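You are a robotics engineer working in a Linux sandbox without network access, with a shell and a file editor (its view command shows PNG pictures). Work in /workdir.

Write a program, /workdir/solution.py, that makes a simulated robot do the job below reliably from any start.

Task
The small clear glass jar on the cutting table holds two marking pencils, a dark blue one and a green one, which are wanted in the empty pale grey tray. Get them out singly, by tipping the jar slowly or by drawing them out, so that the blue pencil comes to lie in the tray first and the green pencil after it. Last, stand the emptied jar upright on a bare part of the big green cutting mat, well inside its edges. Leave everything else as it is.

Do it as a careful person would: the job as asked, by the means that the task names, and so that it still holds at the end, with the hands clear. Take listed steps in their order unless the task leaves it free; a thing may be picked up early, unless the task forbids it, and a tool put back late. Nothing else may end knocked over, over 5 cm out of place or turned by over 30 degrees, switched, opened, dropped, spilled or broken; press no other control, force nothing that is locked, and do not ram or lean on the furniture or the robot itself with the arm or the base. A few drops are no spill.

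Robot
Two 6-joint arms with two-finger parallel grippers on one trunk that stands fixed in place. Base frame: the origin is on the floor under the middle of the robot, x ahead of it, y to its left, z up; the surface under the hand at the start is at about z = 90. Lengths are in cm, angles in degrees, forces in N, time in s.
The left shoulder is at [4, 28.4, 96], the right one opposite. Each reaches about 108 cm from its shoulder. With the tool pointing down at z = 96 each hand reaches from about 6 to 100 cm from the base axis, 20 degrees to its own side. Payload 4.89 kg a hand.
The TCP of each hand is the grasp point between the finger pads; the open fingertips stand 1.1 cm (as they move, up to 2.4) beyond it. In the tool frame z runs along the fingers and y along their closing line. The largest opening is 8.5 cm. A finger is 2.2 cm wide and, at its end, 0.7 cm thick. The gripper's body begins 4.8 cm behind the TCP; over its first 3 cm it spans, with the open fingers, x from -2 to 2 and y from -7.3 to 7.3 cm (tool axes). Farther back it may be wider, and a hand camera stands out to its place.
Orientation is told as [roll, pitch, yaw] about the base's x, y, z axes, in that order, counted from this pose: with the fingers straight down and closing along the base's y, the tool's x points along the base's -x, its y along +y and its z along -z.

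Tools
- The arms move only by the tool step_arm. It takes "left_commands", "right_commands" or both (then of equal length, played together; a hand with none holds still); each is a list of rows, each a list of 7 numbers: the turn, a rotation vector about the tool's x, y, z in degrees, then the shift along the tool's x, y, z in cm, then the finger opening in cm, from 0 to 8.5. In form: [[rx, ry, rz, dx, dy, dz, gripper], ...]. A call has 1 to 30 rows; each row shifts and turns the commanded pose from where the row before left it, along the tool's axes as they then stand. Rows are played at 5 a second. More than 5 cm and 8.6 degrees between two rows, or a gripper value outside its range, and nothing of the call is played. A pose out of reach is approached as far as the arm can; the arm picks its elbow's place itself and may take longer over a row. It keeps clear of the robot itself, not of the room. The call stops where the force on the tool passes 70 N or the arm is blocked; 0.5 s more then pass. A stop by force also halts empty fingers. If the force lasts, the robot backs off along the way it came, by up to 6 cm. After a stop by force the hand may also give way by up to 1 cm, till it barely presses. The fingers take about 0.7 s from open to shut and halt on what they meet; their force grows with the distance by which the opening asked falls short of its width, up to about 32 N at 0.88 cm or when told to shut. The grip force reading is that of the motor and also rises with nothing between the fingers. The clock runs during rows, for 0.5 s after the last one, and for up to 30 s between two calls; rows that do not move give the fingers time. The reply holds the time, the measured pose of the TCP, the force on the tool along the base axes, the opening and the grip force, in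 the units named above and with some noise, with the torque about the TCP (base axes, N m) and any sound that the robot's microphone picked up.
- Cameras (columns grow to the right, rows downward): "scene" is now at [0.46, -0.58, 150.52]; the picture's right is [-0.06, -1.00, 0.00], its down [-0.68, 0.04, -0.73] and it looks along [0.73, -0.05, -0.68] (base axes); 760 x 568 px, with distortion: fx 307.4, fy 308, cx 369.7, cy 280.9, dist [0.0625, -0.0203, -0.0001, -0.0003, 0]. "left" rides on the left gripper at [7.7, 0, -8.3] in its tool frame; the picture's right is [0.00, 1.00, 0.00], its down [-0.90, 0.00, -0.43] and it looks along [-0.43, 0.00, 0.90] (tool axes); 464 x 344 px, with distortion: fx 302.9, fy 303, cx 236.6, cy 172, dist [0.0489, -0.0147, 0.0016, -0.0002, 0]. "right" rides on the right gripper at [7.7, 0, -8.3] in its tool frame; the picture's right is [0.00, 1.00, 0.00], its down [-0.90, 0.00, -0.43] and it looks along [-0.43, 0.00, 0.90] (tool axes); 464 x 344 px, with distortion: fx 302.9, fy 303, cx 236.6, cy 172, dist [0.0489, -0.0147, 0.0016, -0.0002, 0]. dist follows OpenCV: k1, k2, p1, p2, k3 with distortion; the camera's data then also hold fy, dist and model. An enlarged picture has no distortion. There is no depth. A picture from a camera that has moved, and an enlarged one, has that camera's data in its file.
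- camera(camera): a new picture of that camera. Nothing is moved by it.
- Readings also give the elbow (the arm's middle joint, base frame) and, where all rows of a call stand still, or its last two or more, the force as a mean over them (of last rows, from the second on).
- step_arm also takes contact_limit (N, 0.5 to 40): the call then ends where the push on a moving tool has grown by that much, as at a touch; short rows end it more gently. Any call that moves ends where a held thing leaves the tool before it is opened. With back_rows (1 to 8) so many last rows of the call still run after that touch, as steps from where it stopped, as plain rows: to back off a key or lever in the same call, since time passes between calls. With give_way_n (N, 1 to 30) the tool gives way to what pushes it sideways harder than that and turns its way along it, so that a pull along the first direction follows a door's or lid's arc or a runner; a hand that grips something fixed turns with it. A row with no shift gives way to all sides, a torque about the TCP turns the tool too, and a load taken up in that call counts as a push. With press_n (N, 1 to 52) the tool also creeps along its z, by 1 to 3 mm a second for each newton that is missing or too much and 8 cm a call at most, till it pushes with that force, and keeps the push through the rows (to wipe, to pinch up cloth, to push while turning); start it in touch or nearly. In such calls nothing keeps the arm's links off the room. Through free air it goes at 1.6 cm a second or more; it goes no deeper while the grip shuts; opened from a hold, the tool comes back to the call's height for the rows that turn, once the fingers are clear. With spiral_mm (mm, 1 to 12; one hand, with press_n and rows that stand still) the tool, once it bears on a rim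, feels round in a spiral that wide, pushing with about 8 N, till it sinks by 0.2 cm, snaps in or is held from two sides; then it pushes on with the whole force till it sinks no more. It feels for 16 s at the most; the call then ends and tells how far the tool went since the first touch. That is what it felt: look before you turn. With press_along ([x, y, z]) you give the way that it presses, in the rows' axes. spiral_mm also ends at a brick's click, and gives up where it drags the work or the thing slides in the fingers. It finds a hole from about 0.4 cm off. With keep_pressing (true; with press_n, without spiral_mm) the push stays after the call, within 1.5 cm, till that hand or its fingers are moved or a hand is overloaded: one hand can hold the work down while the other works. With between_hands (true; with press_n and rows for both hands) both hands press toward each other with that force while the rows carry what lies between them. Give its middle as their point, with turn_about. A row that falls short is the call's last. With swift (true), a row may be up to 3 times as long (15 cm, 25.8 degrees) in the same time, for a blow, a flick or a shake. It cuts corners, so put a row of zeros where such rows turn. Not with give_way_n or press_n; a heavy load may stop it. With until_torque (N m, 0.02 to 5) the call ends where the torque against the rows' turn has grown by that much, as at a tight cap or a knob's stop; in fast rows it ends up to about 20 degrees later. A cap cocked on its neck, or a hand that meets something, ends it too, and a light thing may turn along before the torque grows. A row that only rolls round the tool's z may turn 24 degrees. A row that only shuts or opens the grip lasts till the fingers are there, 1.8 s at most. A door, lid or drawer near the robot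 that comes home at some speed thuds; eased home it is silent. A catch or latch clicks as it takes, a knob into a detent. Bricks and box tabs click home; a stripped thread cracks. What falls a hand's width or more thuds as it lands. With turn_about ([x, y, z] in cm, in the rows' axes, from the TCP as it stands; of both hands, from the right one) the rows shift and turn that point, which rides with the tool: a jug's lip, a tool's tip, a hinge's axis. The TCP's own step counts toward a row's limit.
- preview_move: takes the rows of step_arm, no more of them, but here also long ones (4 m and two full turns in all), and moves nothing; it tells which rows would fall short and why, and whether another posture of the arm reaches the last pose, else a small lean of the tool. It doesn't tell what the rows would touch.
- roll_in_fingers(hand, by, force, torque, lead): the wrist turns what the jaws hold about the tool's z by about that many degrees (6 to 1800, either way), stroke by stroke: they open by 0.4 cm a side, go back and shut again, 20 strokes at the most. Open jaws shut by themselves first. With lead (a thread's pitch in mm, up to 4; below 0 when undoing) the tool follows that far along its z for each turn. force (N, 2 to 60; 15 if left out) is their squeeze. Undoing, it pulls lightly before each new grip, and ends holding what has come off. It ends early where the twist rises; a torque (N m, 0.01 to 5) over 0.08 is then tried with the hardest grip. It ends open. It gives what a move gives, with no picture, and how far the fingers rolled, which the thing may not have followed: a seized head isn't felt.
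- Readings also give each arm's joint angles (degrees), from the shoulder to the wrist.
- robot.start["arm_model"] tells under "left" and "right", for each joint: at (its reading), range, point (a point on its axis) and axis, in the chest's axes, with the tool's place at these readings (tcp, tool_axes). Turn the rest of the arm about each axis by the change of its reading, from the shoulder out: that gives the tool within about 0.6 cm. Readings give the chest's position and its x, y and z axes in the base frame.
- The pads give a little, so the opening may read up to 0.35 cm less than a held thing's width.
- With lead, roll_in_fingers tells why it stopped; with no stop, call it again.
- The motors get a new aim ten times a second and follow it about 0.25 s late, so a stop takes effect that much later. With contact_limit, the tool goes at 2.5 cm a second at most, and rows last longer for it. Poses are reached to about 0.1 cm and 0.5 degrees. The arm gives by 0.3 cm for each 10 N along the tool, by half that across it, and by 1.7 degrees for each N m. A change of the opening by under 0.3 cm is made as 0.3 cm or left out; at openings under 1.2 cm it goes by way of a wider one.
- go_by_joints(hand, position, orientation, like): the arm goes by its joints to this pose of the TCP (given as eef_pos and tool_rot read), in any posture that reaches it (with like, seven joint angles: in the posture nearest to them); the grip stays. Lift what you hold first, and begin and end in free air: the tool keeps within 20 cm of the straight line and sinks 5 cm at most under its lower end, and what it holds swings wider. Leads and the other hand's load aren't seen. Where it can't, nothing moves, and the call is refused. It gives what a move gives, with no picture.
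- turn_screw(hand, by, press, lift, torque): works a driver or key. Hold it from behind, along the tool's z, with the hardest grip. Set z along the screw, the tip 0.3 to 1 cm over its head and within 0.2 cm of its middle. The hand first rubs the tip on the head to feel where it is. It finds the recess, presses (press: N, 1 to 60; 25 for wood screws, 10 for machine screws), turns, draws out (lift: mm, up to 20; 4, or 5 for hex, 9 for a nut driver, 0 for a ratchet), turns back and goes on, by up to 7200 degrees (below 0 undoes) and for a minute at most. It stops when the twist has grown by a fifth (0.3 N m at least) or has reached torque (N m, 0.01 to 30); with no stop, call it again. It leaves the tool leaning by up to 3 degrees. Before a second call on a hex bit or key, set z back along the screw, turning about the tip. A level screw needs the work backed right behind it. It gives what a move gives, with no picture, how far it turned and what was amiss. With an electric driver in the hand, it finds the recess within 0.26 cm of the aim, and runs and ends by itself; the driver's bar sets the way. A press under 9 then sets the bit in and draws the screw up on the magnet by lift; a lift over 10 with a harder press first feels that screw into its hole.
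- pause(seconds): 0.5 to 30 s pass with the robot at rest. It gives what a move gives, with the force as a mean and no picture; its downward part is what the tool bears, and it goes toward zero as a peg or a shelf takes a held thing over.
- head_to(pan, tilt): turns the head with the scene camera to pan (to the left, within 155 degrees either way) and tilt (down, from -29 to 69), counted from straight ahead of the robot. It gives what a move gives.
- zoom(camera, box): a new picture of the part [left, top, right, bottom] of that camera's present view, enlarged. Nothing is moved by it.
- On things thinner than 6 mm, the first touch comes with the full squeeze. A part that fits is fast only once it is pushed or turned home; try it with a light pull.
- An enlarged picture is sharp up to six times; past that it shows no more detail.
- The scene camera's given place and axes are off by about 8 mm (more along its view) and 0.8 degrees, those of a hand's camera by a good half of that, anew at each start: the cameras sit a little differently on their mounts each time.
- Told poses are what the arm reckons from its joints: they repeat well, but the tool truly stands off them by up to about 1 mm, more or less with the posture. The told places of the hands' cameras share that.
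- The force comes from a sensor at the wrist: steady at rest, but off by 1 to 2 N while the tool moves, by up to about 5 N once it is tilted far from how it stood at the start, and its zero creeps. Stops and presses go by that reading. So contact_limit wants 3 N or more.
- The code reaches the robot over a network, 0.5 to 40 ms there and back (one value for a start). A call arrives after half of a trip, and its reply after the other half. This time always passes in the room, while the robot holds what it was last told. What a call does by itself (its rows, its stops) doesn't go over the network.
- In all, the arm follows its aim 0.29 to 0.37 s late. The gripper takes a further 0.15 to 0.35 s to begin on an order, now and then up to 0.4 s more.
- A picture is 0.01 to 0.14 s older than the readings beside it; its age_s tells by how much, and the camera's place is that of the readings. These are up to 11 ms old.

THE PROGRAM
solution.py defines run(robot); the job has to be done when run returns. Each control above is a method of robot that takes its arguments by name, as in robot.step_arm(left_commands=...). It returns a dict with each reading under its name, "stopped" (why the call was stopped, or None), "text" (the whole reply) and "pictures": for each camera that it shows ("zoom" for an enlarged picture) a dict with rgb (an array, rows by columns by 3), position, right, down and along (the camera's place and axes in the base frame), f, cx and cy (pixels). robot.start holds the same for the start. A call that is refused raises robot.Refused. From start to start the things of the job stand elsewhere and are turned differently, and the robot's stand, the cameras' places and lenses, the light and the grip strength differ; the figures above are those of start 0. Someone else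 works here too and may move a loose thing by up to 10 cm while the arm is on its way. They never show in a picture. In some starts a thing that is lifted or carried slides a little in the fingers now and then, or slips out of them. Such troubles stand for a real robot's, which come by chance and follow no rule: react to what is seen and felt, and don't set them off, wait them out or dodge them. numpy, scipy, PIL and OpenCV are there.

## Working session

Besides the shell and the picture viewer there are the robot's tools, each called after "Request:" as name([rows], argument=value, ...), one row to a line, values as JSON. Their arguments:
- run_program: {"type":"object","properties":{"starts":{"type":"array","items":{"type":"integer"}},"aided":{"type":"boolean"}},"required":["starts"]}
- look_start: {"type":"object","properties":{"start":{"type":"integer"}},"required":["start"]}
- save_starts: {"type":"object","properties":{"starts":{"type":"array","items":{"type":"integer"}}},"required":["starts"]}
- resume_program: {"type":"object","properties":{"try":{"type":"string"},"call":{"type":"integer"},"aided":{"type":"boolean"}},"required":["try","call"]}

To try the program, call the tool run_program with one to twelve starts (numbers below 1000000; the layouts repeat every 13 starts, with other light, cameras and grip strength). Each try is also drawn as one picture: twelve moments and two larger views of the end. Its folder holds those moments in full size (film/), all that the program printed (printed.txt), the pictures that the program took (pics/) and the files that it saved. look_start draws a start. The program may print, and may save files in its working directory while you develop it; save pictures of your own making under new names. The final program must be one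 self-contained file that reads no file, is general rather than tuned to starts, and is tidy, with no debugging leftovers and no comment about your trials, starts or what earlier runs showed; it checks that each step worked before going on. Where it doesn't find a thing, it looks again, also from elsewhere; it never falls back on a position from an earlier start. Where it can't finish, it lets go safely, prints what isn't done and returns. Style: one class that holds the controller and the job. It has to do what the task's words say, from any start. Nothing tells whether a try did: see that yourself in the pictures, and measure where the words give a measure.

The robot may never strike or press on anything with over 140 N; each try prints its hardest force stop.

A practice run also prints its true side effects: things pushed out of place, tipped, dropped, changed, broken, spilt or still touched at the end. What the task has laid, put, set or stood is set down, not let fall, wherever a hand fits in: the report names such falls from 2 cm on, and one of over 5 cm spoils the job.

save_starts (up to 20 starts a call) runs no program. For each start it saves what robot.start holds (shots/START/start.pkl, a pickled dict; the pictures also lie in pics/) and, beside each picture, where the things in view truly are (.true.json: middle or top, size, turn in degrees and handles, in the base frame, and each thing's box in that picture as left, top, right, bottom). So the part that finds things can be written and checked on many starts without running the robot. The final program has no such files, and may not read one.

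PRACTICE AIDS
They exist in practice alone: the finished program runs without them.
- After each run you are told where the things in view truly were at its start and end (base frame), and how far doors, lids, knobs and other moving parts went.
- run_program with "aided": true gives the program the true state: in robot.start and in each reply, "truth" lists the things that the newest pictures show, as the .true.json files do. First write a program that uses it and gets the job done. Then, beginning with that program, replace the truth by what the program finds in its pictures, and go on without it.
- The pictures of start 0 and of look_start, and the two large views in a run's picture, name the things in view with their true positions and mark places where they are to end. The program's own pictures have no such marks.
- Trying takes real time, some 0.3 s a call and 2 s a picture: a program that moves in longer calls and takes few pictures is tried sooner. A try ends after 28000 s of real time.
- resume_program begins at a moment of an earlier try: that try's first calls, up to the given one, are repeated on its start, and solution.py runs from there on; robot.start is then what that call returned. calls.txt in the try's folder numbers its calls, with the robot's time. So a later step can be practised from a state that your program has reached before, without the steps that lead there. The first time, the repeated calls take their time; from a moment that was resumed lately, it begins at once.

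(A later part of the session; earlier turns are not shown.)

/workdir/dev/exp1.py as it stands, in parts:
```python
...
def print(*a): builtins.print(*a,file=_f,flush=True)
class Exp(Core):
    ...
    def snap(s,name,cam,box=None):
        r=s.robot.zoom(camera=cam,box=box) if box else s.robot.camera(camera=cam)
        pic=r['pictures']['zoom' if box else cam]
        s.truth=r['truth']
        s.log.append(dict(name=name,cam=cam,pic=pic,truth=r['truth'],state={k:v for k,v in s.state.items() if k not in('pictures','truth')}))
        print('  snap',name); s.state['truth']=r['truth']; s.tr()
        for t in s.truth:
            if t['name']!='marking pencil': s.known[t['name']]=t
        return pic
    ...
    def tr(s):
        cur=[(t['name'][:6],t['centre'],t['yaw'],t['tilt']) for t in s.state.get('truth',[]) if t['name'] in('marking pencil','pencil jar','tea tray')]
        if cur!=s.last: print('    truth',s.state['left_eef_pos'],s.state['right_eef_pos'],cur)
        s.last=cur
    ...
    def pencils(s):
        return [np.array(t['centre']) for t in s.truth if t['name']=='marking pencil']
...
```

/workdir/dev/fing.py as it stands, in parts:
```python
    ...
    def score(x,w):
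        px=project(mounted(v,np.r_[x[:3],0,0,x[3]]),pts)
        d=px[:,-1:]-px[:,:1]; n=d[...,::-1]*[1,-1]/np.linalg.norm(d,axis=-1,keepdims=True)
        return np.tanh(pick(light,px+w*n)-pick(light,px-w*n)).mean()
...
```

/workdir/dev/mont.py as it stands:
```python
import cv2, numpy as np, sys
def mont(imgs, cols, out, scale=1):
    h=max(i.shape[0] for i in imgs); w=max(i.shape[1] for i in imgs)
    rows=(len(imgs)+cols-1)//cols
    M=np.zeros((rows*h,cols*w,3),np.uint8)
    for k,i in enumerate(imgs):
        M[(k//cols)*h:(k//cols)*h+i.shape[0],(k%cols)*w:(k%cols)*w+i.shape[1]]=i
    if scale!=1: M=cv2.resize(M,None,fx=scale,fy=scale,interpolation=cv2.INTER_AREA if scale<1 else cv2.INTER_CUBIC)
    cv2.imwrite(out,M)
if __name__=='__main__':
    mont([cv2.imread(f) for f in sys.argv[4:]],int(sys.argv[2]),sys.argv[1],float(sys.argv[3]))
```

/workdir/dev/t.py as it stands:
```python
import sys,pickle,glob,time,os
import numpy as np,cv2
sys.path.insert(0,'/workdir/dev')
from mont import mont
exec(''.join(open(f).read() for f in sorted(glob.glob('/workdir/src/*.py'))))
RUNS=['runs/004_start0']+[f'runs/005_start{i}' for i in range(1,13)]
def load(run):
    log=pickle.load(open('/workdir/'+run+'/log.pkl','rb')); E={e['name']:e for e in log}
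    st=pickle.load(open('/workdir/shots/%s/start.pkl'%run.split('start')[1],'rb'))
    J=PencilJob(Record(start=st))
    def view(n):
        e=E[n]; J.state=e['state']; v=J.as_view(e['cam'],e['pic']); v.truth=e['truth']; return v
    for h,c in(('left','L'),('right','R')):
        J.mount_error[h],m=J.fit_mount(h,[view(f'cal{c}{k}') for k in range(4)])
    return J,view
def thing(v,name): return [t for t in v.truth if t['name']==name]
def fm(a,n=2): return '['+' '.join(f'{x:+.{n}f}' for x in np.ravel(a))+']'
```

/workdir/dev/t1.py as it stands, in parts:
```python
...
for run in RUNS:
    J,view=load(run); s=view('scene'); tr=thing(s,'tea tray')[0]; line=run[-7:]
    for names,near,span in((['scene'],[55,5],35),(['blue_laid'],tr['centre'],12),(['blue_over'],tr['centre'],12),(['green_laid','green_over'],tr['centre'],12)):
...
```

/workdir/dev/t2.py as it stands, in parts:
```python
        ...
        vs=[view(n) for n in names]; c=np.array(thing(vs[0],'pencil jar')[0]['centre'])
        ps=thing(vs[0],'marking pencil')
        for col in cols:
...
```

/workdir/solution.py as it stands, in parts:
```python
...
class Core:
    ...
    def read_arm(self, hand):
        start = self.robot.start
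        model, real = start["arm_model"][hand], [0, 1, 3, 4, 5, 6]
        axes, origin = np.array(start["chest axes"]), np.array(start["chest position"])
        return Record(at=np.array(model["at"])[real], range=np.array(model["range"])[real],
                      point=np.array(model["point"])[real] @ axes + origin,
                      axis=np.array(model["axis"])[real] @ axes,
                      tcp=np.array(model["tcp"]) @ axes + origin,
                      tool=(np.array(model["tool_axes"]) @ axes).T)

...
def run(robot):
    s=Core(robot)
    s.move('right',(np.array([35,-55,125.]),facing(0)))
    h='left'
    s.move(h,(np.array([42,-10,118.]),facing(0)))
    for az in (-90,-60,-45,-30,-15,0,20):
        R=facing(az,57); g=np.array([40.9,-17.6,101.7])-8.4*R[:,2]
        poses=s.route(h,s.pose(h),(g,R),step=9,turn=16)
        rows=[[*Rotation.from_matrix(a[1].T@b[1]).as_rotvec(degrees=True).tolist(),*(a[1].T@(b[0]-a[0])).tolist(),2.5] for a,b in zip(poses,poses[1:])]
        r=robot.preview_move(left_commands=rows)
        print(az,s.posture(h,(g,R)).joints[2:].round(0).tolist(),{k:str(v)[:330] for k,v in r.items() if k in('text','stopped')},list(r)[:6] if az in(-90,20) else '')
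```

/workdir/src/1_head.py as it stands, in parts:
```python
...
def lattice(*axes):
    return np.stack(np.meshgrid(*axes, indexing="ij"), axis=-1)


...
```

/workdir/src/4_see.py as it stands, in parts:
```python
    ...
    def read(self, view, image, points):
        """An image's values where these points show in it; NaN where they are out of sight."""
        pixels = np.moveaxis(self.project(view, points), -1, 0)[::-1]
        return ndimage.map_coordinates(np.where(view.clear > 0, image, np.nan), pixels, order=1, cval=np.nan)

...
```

View /workdir/dev/a.png

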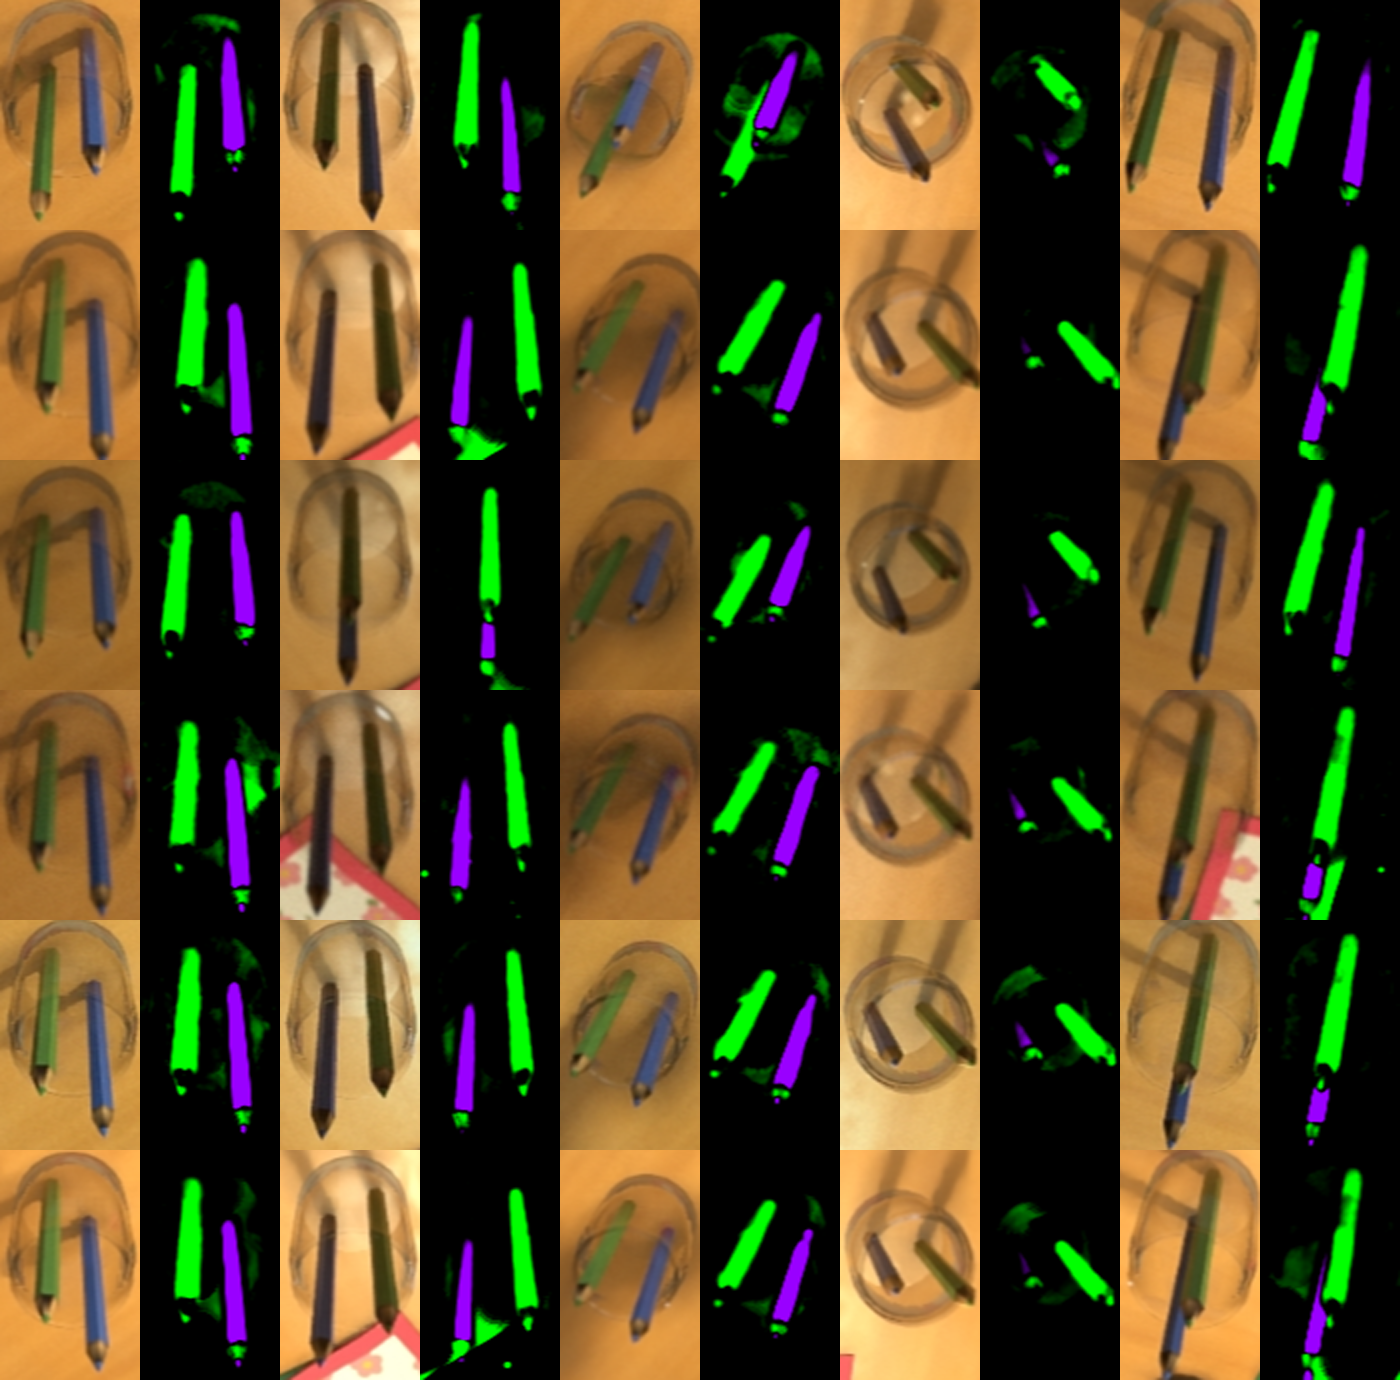

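View /workdir/start0/pics/000_scene.png

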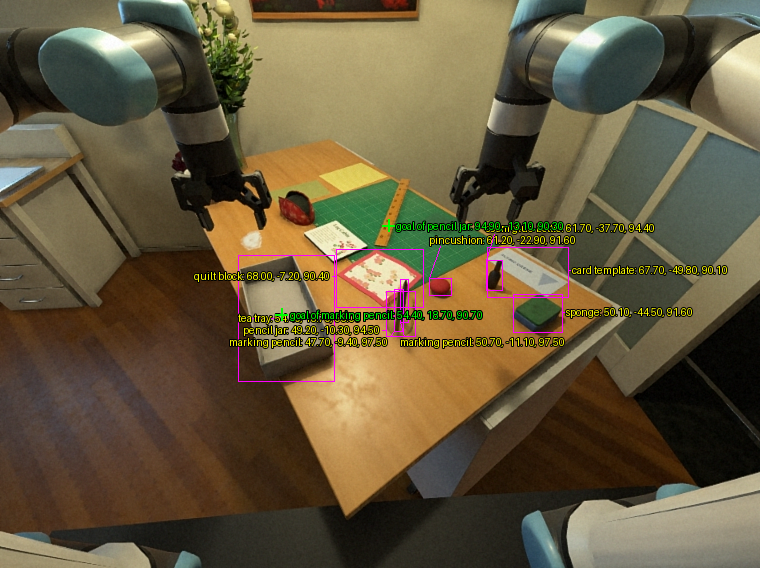

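```bash
cd /workdir/dev; export OMP_NUM_THREADS=1 OPENBLAS_NUM_THREADS=1; cat > t4.py <<'E'
from t import *
ims=[]
for run in [RUNS[i] for i in (0,1,6,9)]:
    J,view=load(run); 
    m=np.array(thing(view('scene'),'craft mat')[0]['top'])
    G=lattice(m[0]+np.arange(32,-48,-.25),m[1]+np.arange(30,-36,-.25),[MAT_TOP])[:,:,0]
    for n in ('scene_mat','mat','calR0','calR1','calR2'):
        v=view(n)
        o=np.dstack([np.nan_to_num(J.read(v,v.rgb[...,c].astype(float),G)) for c in (2,1,0)]).astype(np.uint8)
        ims.append(o)
mont(ims,5,'a.png')
E
timeout 550 python3 t4.py
```

```text
(no output)
```

View /workdir/dev/a.png

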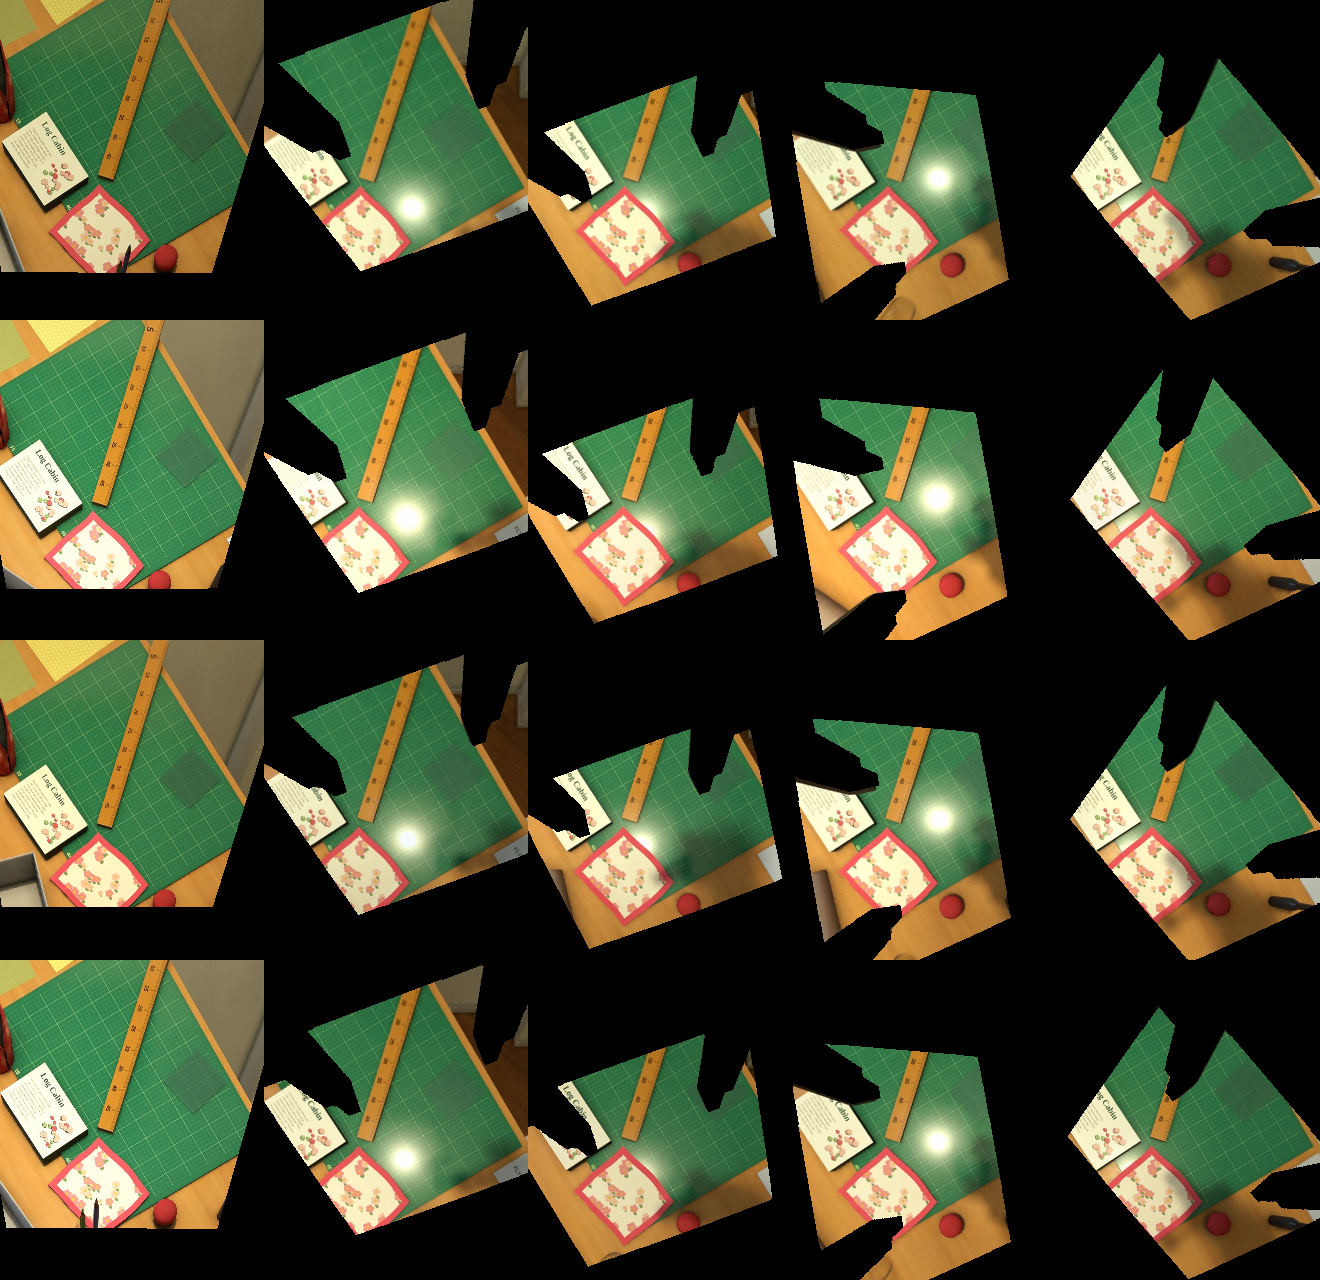

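```bash
cd /workdir/dev; export OMP_NUM_THREADS=1 OPENBLAS_NUM_THREADS=1; cat > t5.py <<'E'
from t import *
ims=[]
for run in RUNS:
    J,view=load(run); 
    m=np.array(thing(view('scene'),'craft mat')[0]['top'])
    G=lattice(m[0]+np.arange(32,-48,-.5),m[1]+np.arange(30,-36,-.5),[MAT_TOP])[:,:,0]
    v=view('scene_mat')
    g=ndimage.median_filter(np.nan_to_num(J.read(v,v.green-v.red,G)),3)
    b=ndimage.median_filter(np.nan_to_num(J.read(v,v.green-v.blue,G)),3)
    mat=g>0.35
    at=lambda d:(int((32-d[0])*2),int((30-d[1])*2))
    print(run[-7:],v.rgb.shape,'mat',fm(np.percentile(g[mat],[3,10,50,90])),'acr',fm([g[at((-.9,-17.3))]]),'spot',fm([g[at((-12.5,-10))]]),'g-b',fm(np.percentile(b[mat],[3,50,90])),fm([b[at((-.9,-17.3))]]))
    med=np.median(g[mat])
    ims.append(cv2.applyColorMap(np.clip((g/med-.5)*255/.75,0,255).astype(np.uint8),cv2.COLORMAP_JET))
mont(ims,7,'a.png',1.5)
st=pickle.load(open('/workdir/shots/0/start.pkl','rb'))
print(st['arm_model']['left']['range'],st['arm_model']['left']['at'])
E
timeout 550 python3 t5.py
```

```text
_start0 (568, 760, 3) mat [+0.47 +0.49 +0.71 +0.80] acr [+0.49] spot [+0.75] g-b [+0.44 +0.52 +0.55] [+0.43]
_start1 (568, 760, 3) mat [+0.50 +0.53 +0.75 +0.84] acr [+0.51] spot [+0.72] g-b [+0.39 +0.48 +0.51] [+0.39]
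_start2 (568, 760, 3) mat [+0.44 +0.46 +0.68 +0.76] acr [+0.46] spot [+0.67] g-b [+0.42 +0.52 +0.55] [+0.42]
_start3 (568, 760, 3) mat [+0.50 +0.52 +0.74 +0.83] acr [+0.51] spot [+0.72] g-b [+0.43 +0.53 +0.55] [+0.42]
_start4 (568, 760, 3) mat [+0.51 +0.53 +0.74 +0.83] acr [+0.53] spot [+0.80] g-b [+0.42 +0.52 +0.54] [+0.42]
_start5 (568, 760, 3) mat [+0.49 +0.51 +0.72 +0.81] acr [+0.51] spot [+0.75] g-b [+0.42 +0.52 +0.55] [+0.42]
_start6 (568, 760, 3) mat [+0.47 +0.50 +0.71 +0.79] acr [+0.49] spot [+0.71] g-b [+0.42 +0.51 +0.53] [+0.42]
_start7 (568, 760, 3) mat [+0.51 +0.53 +0.75 +0.84] acr [+0.53] spot [+0.76] g-b [+0.41 +0.50 +0.53] [+0.42]
_start8 (568, 760, 3) mat [+0.48 +0.50 +0.72 +0.81] acr [+0.50] spot [+0.74] g-b [+0.43 +0.53 +0.55] [+0.43]
_start9 (568, 760, 3) mat [+0.51 +0.55 +0.75 +0.84] acr [+0.53] spot [+0.78] g-b [+0.37 +0.46 +0.49] [+0.37]
start10 (568, 760, 3) mat [+0.46 +0.50 +0.71 +0.79] acr [+0.50] spot [+0.70] g-b [+0.41 +0.50 +0.52] [+0.41]
start11 (568, 760, 3) mat [+0.45 +0.47 +0.69 +0.78] acr [+0.47] spot [+0.69] g-b [+0.42 +0.52 +0.55] [+0.43]
start12 (568, 760, 3) mat [+0.51 +0.53 +0.73 +0.83] acr [+0.52] spot [+0.64] g-b [+0.41 +0.50 +0.53] [+0.41]
[[-170.0, 170.0], [-95.0, 112.0], [0.0, 0.0], [2.0, 164.0], [-66.0, 273.0], [-170.0, 170.0], [-175.0, 175.0]] [8.47, -0.86, 0.0, 83.43, 82.56, 90.01, 8.47]
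```

View /workdir/dev/a.png

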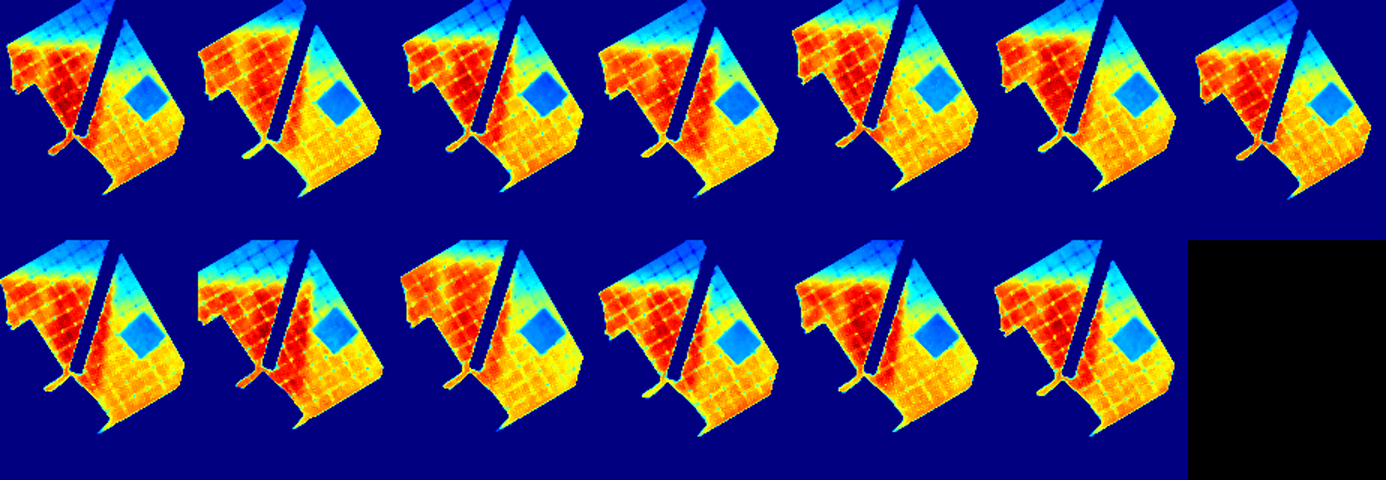

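```bash
cd /workdir/dev; export OMP_NUM_THREADS=1 OPENBLAS_NUM_THREADS=1; cat > t6.py <<'E'
from t import *
ims=[]
def raised(J,views,centre):
    step=.5
    ax=np.arange(-36,36,step)
    G=lattice(centre[0]-ax,centre[1]-ax,[MAT_TOP])[:,:,0]
    maps=np.array([[J.read(v,cv2.GaussianBlur(c,(0,0),2),G) for c in (v.red-v.green,v.green-v.blue,v.green/3)] for v in views])
    odd=[]
    for i,v in enumerate(views):
        d=np.linalg.norm(np.delete(maps,i,0)-maps[i],axis=1)
        odd.append(np.nan_to_num(np.fmin.reduce(d,axis=0),nan=np.nan))
    H=np.zeros(G.shape[:2]); out=[]
    for h in (2.5,4.5,6,8):
        P=G+[0,0,h]; vals=[]
        for v,o in zip(views,odd):
            Q=v.place+(P-v.place)*(v.place[2]-MAT_TOP)/(v.place[2]-MAT_TOP-h)
            idx=(centre[:2]+36-Q[...,:2])/step
            vals.append(ndimage.map_coordinates(o,np.moveaxis(idx,-1,0),order=0,cval=np.nan))
        vals=np.array(vals)
        occ=((vals>.3).sum(0)>=2)&~(vals<.3).any(0)
        occ=ndimage.binary_opening(occ,np.ones((2,2)))
        H[occ]=h
    return G,H,odd
for run in RUNS[:6]:
    J,view=load(run)
    for names in (('calL0','calL1','calL3'),('calR0','calR1','calR2')):
        vs=[view(n) for n in names]
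        c=vs[0].place+vs[0].axes[2]*38
        G,H,odd=raised(J,vs,c)
        o=np.nan_to_num(np.nanmean([np.dstack([J.read(v,v.rgb[...,k].astype(float),G) for k in (2,1,0)]) for v in vs],0)).astype(np.uint8)
        ims+=[o,np.clip(np.nan_to_num(np.dstack(odd))*400,0,255).astype(np.uint8),cv2.applyColorMap((H*30).astype(np.uint8),cv2.COLORMAP_JET)]
mont(ims,6,'a.png',1.5)
E
timeout 550 python3 t6.py 2>&1 | grep -v -i warn | tail -5
```

```text
  o=np.nan_to_num(np.nanmean([np.dstack([J.read(v,v.rgb[...,k].astype(float),G) for k in (2,1,0)]) for v in vs],0)).astype(np.uint8)
```

View /workdir/dev/a.png

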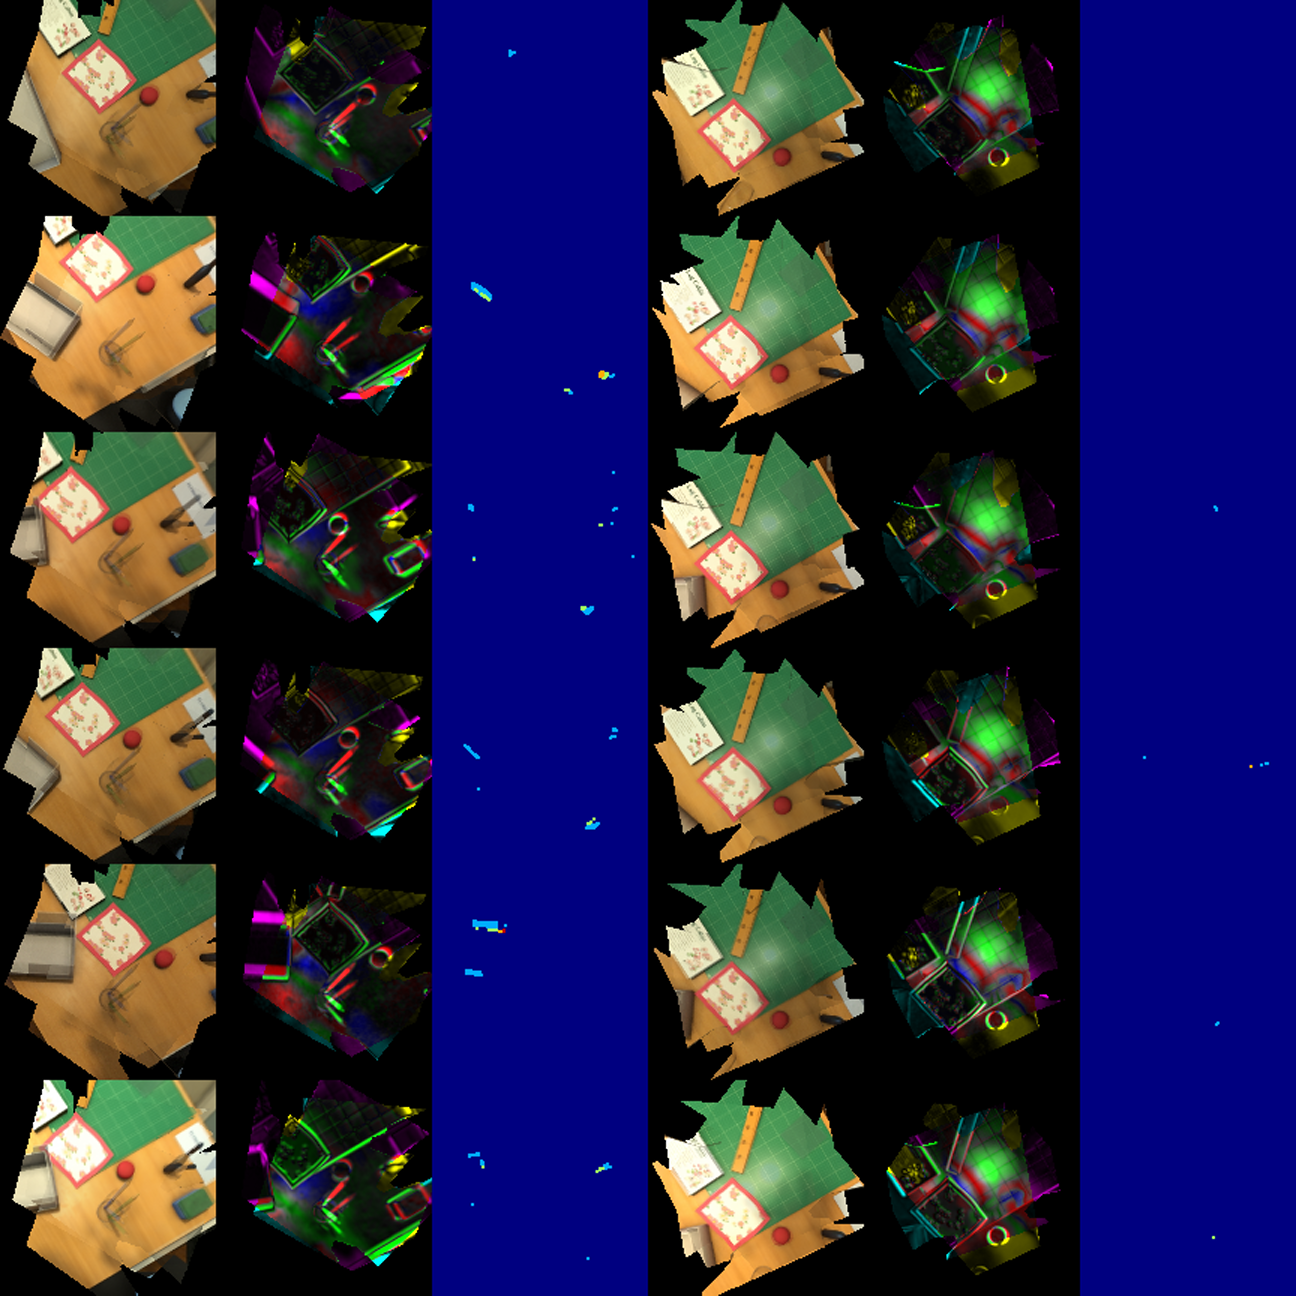

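```bash
cd /workdir/dev; export OMP_NUM_THREADS=1 OPENBLAS_NUM_THREADS=1; cat > t6.py <<'E'
from t import *
ims=[]
def bare(v):
    warm,yellow=v.red-v.green,v.green-v.blue
    wood=(warm>0.15)&(warm<0.65)&(yellow>0.4)
    return (wood|((warm<-0.3)&(yellow>0.25)&(yellow<0.7))).astype(float)
for run in RUNS:
    J,view=load(run)
    m=np.array(thing(view('scene'),'craft mat')[0]['top']); jar=np.array(thing(view('scene'),'pencil jar')[0]['centre'])
    vs=[view(n) for n in ('scene_mid','calR0','calR1','calR2','jar_view0','jar_view1')]
    G=lattice(np.arange(95,25,-.5),np.arange(20,-50,-.5),[TABLE])[:,:,0]
    H=np.zeros(G.shape[:2])
    for h in np.arange(1,12):
        free=np.any([J.read(v,bare(v),G+[0,0,h])>.9 for v in vs],axis=0)
        H[~ndimage.binary_closing(free,border_value=1)]=h
    im=cv2.applyColorMap((H*22).astype(np.uint8),cv2.COLORMAP_JET)
    px=lambda p:(int((20-p[1])*2),int((95-p[0])*2))
    cor=np.zeros(H.shape,np.uint8); cv2.line(cor,px(jar),px(m+[-12.5,-10,0]),1,18)
    print(run[-7:],H[cor>0].max())
    cv2.line(im,px(jar),px(m+[-12.5,-10,0]),(255,255,255),1)
    ims.append(im)
for v in vs: ims.append(cv2.resize((v.rgb[...,::-1]*(1-.7*bare(v))[...,None]).astype(np.uint8),(140,105),interpolation=cv2.INTER_AREA))
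mont(ims,5,'a.png',2)
E
timeout 550 python3 t6.py 2>&1 | grep -v -i warn | tail -15
```

```text
_start0 11.0
_start1 11.0
_start2 11.0
_start3 7.0
_start4 11.0
_start5 11.0
_start6 11.0
_start7 11.0
_start8 11.0
_start9 11.0
start10 11.0
start11 11.0
start12 11.0
```

View /workdir/dev/a.png

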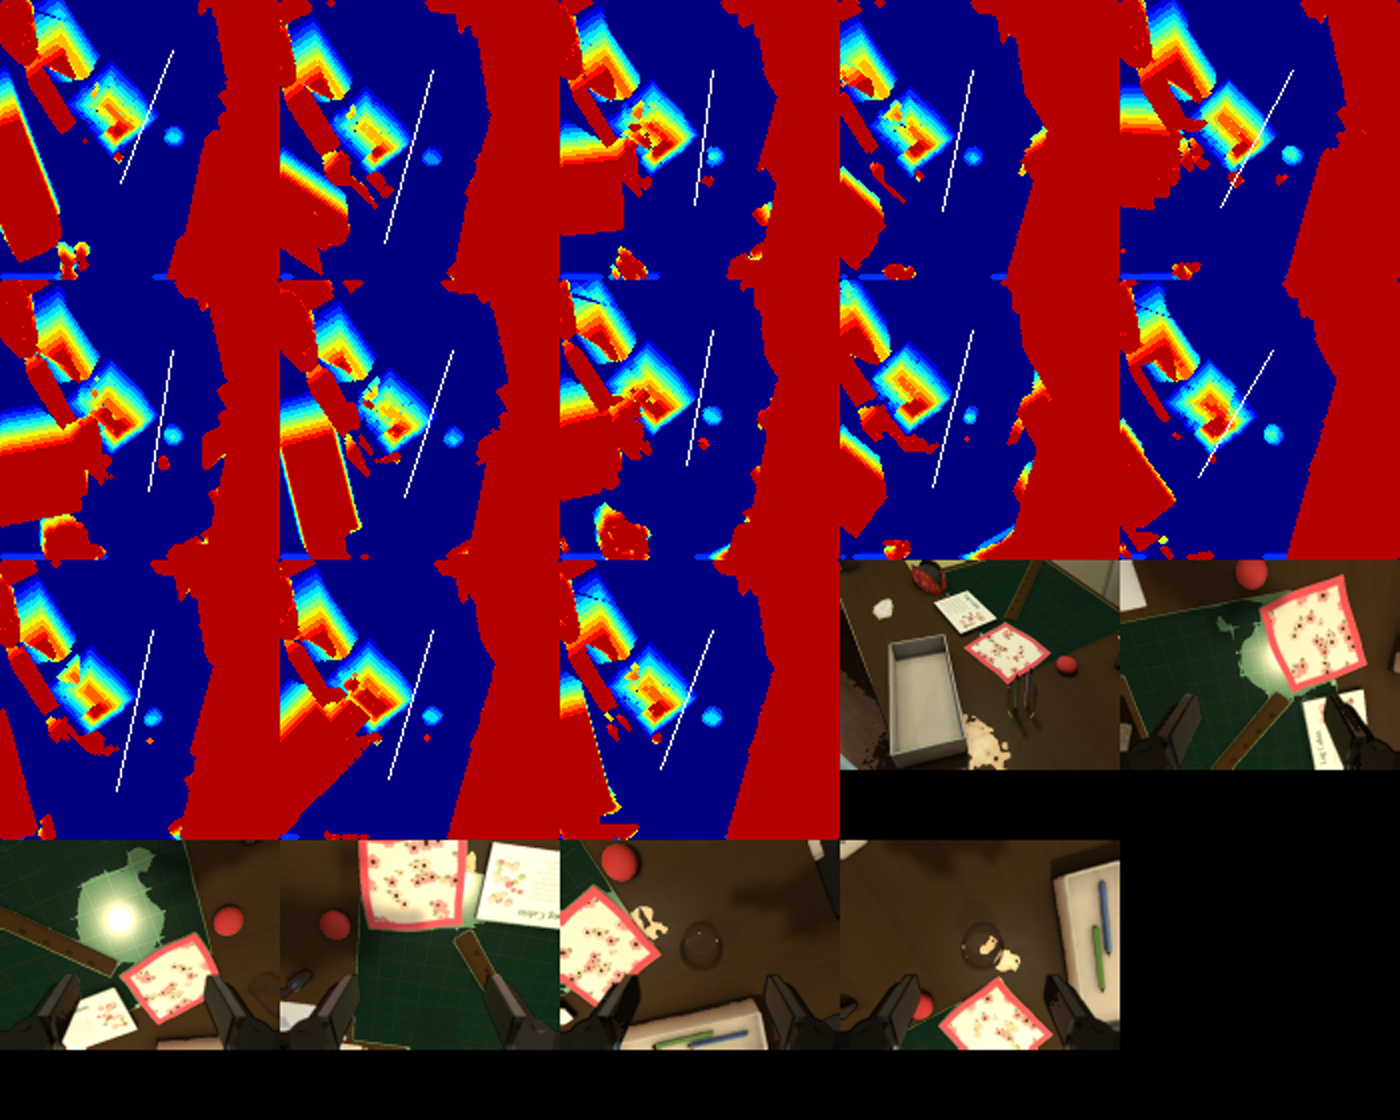

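```bash
cd /workdir; cat > src/1_head.py <<'E'
"""Draws two marking pencils out of a glass jar, lays them in a tray (blue, then green) and stands
the empty jar on a bare part of the cutting mat.

Things are found by fitting their shapes to calibrated pictures, and each is looked at again just
before the hand closes on it or goes into it. Lengths are in cm and angles in degrees, in the base
frame. A pose is a pair (place of the TCP, matrix whose columns are the tool's axes).
"""
from types import SimpleNamespace as Record

import cv2
import numpy as np
from scipy import ndimage
from scipy.spatial.transform import Rotation

UP = np.array([0.0, 0.0, 1.0])
TOOL_DOWN = np.diag([-1.0, 1.0, -1.0])
SIDES = {"left": 1, "right": -1}
CAMERA_ON_TOOL = np.array([7.7, 0.0, -8.3])
CAMERA_VIEW = np.array([-0.43, 0.0, 0.903])
OPEN, AJAR = 8.5, 2.5           # finger openings for the jar and for a pencil
TOUCH = 4.0                     # N
ATTEMPTS = 6

TABLE = 90.0
SAFE_HEIGHT = TABLE + 22.0      # from here up the hand clears what stands on the table
PENCIL_SHAFT, PENCIL_RADIUS = 12.3, 0.6
JAR_RADIUS, JAR_SHOULDER, JAR_HEIGHT, JAR_FLOOR = 3.4, 7.4, 9.0, 0.5
TRAY_HALF = np.array([16.5, 7.5])
TRAY_HEIGHT, TRAY_WALL = 6.0, 0.35
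MAT_TOP = TABLE + 0.3


def unit(v):
    return v / np.maximum(np.linalg.norm(v, axis=-1, keepdims=True), 1e-9)


def spin(axis, degrees):
    return Rotation.from_rotvec(degrees * unit(np.asarray(axis, float)), degrees=True).as_matrix()


def angle_about(a, b, axis):
    """The turn about a unit axis that takes a toward b."""
    return np.degrees(np.arctan2(np.cross(a, b) @ axis, a @ b - (a @ axis) * (b @ axis)))


def swing(a, b):
    """The shortest turn that takes the unit vector a to b."""
    axis = np.cross(a, b) + [1e-12, 0, 0]
    return spin(axis, np.degrees(np.arccos(np.clip(a @ b, -1, 1))))


def turn_between(a, b):
    return np.degrees(Rotation.from_matrix(a.T @ b).magnitude())


def wrapped(degrees, period=360):
    return (degrees + period / 2) % period - period / 2


def heading(v):
    return np.degrees(np.arctan2(v[1], v[0]))


def level(degrees):
    """Level unit vectors with these headings."""
    angle = np.radians(degrees)
    return np.stack([np.cos(angle), np.sin(angle), 0 * angle], axis=-1)


def facing(yaw, tilt=0.0):
    """Tool axes with the fingers raised from straight down by tilt, toward the heading yaw."""
    return Rotation.from_euler("yz", [-tilt, yaw], degrees=True).as_matrix() @ TOOL_DOWN


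def at_height(place, z):
    return np.array([place[0], place[1], z], float)


def apart(a, b):
    """Distance as seen from above."""
    return np.linalg.norm((np.asarray(a) - b)[..., :2], axis=-1)


def lattice(*axes):
    return np.stack(np.meshgrid(*axes, indexing="ij"), axis=-1)


def ramp(value, low, high):
    return np.clip((value - low) / (high - low), 0.0, 1.0)


def disc(radius):
    return cv2.getStructuringElement(cv2.MORPH_ELLIPSE, (2 * round(radius) + 1,) * 2)


def best_fit(score, start, spans, steps, rounds=4):
    """Maximises score (which rates rows of parameters) on ever finer grids: the best row and its value."""
    best, spans, steps = np.array(start, float), np.array(spans, float), np.array(steps, float)
    for _ in range(rounds):
        counts = np.round(spans / steps)
        trials = best + lattice(*[np.arange(-n, n + 1) for n in counts]).reshape(-1, len(best)) * steps
        values = np.concatenate([score(trials[i:i + 2000]) for i in range(0, len(trials), 2000)])
        best, spans, steps = trials[values.argmax()], steps, steps / 2
    return best, values.max()


CELL = 0.5
GRID = lattice(np.arange(10, 135, CELL), np.arange(-75, 75, CELL), [MAT_TOP])[:, :, 0]     # the table, for maps
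PATCHES = lattice([50.0, 90.0], [0.0, 40.0, -40.0], [TABLE]).reshape(-1, 3)               # places to search


def cell_of(places):
    return tuple(np.round((places - GRID[0, 0])[..., :2] / CELL).astype(int).T)


E
cat > src/2_arm.py <<'E'
class PencilJob:
    """The controller of both arms and the job done with them."""

    def __init__(self, robot):
        self.robot = robot
        self.state = robot.start
        self.arms = {hand: self.read_arm(hand) for hand in SIDES}
        self.opening = dict.fromkeys(SIDES, OPEN)
        self.mount_error = {}
        self.random = np.random.default_rng(0)
        self.tray = self.jar = None
        self.pencils = {}       # by colour, as last seen
        self.taken_at = {}      # by hand, the pose in which it took what it holds

    # ---------------------------------------------------------------- the arms

    def read_arm(self, hand):
        """The six moving joints of an arm at the start, in the base frame."""
        model, moving = self.state["arm_model"][hand], [0, 1, 3, 4, 5, 6]
        axes, origin = np.array(self.state["chest axes"]), np.array(self.state["chest position"])
        at, limits, point, axis = (np.array(model[key])[moving] for key in ("at", "range", "point", "axis"))
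        return Record(at=at, limits=limits, point=point @ axes + origin, axis=axis @ axes,
                      tcp=model["tcp"] @ axes + origin, tool=(model["tool_axes"] @ axes).T)

    def joint_angles(self, hand, pose):
        """The elbow-up posture for a pose; None if it is out of reach or too near the trunk or the table."""
        arm, (place, tool) = self.arms[hand], pose
        base, normal, tool_z = arm.point[0], arm.axis[1], arm.tool[:, 2]
        hand_length = (arm.tcp - arm.point[4]) @ tool_z
        first_wrist = arm.tcp - hand_length * tool_z
        aside = (first_wrist - base) @ normal
        reach = place - hand_length * tool[:, 2] - base
        if apart(reach, 0) < abs(aside) + 5:
            return None
        pan = heading(reach) - np.degrees(np.arcsin(aside / apart(reach, 0))) - heading(np.cross(normal, UP))
        back = spin(UP, -pan)
        wrist, tool = base + back @ reach, back @ tool
        fifth = unit(np.cross(normal, tool[:, 2])) * np.sign(np.cross(normal, tool_z) @ arm.axis[4])
        knuckle = wrist - fifth * ((first_wrist - arm.point[4]) @ arm.axis[4])
        links = np.array([arm.point[2] - arm.point[1], arm.point[3] - arm.point[2], knuckle - arm.point[1]])
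        upper, fore, span = links - np.outer(links @ normal, normal)
        a, b, c = np.linalg.norm([upper, fore, span], axis=1)
        cosine = (a * a + c * c - b * b) / (2 * a * c)
        x, y, z = ((np.array([arm.point[1] + span, knuckle, wrist]) - base) @ back + base).T
        if abs(cosine) > 0.99 or np.hypot(x / 22, y / 60).min() < 1 or z.min() < TABLE + 17:
            return None
        raised = spin(normal, -np.degrees(np.arccos(cosine))) @ span * a / c
        pitches = [angle_about(upper, raised, normal), angle_about(fore, span - raised, normal),
                   angle_about(arm.axis[4], fifth, normal)]
        turned = spin(normal, pitches[2])
        bend = angle_about(turned @ tool_z, tool[:, 2], fifth)
        turned = spin(fifth, bend) @ turned
        roll = angle_about(turned @ arm.tool[:, 0], tool[:, 0], turned @ arm.axis[5])
        angles = arm.at + [pan * arm.axis[0][2], pitches[0], pitches[1] - pitches[0],
                           (pitches[2] - pitches[1]) * np.sign(arm.axis[3] @ normal), bend, roll]
        middle, half = arm.limits.mean(axis=1), np.ptp(arm.limits, axis=1) / 2
        offsets = wrapped(angles - middle)
        return middle + offsets if (np.abs(offsets) < half - 3).all() else None

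    def pose(self, hand):
        turn = Rotation.from_euler("xyz", self.state[hand + "_tool_rot"], degrees=True)
        return np.array(self.state[hand + "_eef_pos"]), turn.as_matrix() @ TOOL_DOWN

    def width(self, hand):
        return self.state[hand + "_gripper_width"]

    def leg(self, hand, start, goal, step):
        """Poses that ease from start to goal, rolling whichever way the wrist allows; None if it can't."""
        leans = [Rotation.from_matrix(swing(-UP, tool[:, 2])) for _, tool in (start, goal)]
        rolls = [heading(-lean.inv().apply(tool[:, 0])) for lean, (_, tool) in zip(leans, (start, goal))]
        first, last = (lean.as_rotvec(degrees=True) for lean in leans)
        short = wrapped(rolls[1] - rolls[0])
        for roll in (short, short - np.copysign(360, short)):
            rows = max(np.linalg.norm(goal[0] - start[0]) / step, (np.linalg.norm(last - first) + abs(roll)) / 8)
            shares = 0.5 - 0.5 * np.cos(np.linspace(0, np.pi, int(1.6 * rows) + 2))[1:]
            poses = [(start[0] + share * (goal[0] - start[0]),
                      Rotation.from_rotvec(first + share * (last - first), degrees=True).as_matrix()
                      @ facing(rolls[0] + share * roll)) for share in shares]
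            angles = [self.joint_angles(hand, pose) for pose in poses]
            if all(a is not None for a in angles) and (np.abs(np.diff(angles, axis=0)) < 45).all():
                return poses
        return None

    def route(self, hand, goals, step=4.5):
        """The poses from the present one through these goals; None if a leg can't be made."""
        poses = [self.pose(hand)]
        for goal in goals:
            leg = self.leg(hand, poses[-1], goal, step)
            if leg is None:
                return None
            poses += leg
        return poses

    def rows(self, hand, poses):
        return [[*Rotation.from_matrix(a[1].T @ b[1]).as_rotvec(degrees=True).tolist(),
                 *((b[0] - a[0]) @ a[1]).tolist(), self.opening[hand]] for a, b in zip(poses, poses[1:])]

    def way_to(self, hand, goal, then=()):
        """Goals that lead to a pose in free air, from which the poses in then are in reach too; else None."""
        if any(self.joint_angles(hand, pose) is None for pose in (goal, *then)):
            return None
        between = np.array([55.0, 20.0 * SIDES[hand], TABLE + 35]), facing(0)
        for goals in ([goal], [between, goal]):
            poses = self.route(hand, [*goals, *then])
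            if poses:
                sample = [poses[i] for i in np.linspace(0, len(poses) - 1, min(len(poses), 31)).astype(int)]
                try:
                    reply = self.robot.preview_move(**{hand + "_commands": self.rows(hand, sample)})
                except self.robot.Refused:
                    continue
                if "fall short" not in reply["text"]:
                    return goals
        return None

    def move(self, hand, *goals, step=4.5, **stops):
        """Goes through these poses, at most step cm a row. True if the hand got to the last one."""
        poses = self.route(hand, goals, step)
        if poses is None:
            return False
        rows = self.rows(hand, poses + poses[-1:])
        for first in range(0, len(rows), 30):
            self.state = self.robot.step_arm(**{hand + "_commands": rows[first:first + 30]}, **stops)
            if self.state["stopped"]:
                return False
        place, tool = self.pose(hand)
        return np.linalg.norm(place - goals[-1][0]) < 0.6 and turn_between(tool, goals[-1][1]) < 3

    def rise(self, hand):
        place, tool = self.pose(hand)
        return place[2] > SAFE_HEIGHT - 1 or self.move(hand, (at_height(place, SAFE_HEIGHT), tool), step=2.5)

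    def travel(self, hand, goal, then=(), step=4.5):
        """Goes over everything to a pose in free air, if it and the poses in then are in reach."""
        goals = self.rise(hand) and self.way_to(hand, goal, then)
        return bool(goals) and self.move(hand, *goals, step=step)

    def park(self, hand):
        """Takes a hand aside, out of the head camera's view and the other arm's way."""
        goal = np.array([36.0, 55.0 * SIDES[hand], TABLE + 35]), facing(0)
        if apart(self.pose(hand)[0], goal[0]) > 1 and not self.travel(hand, goal):
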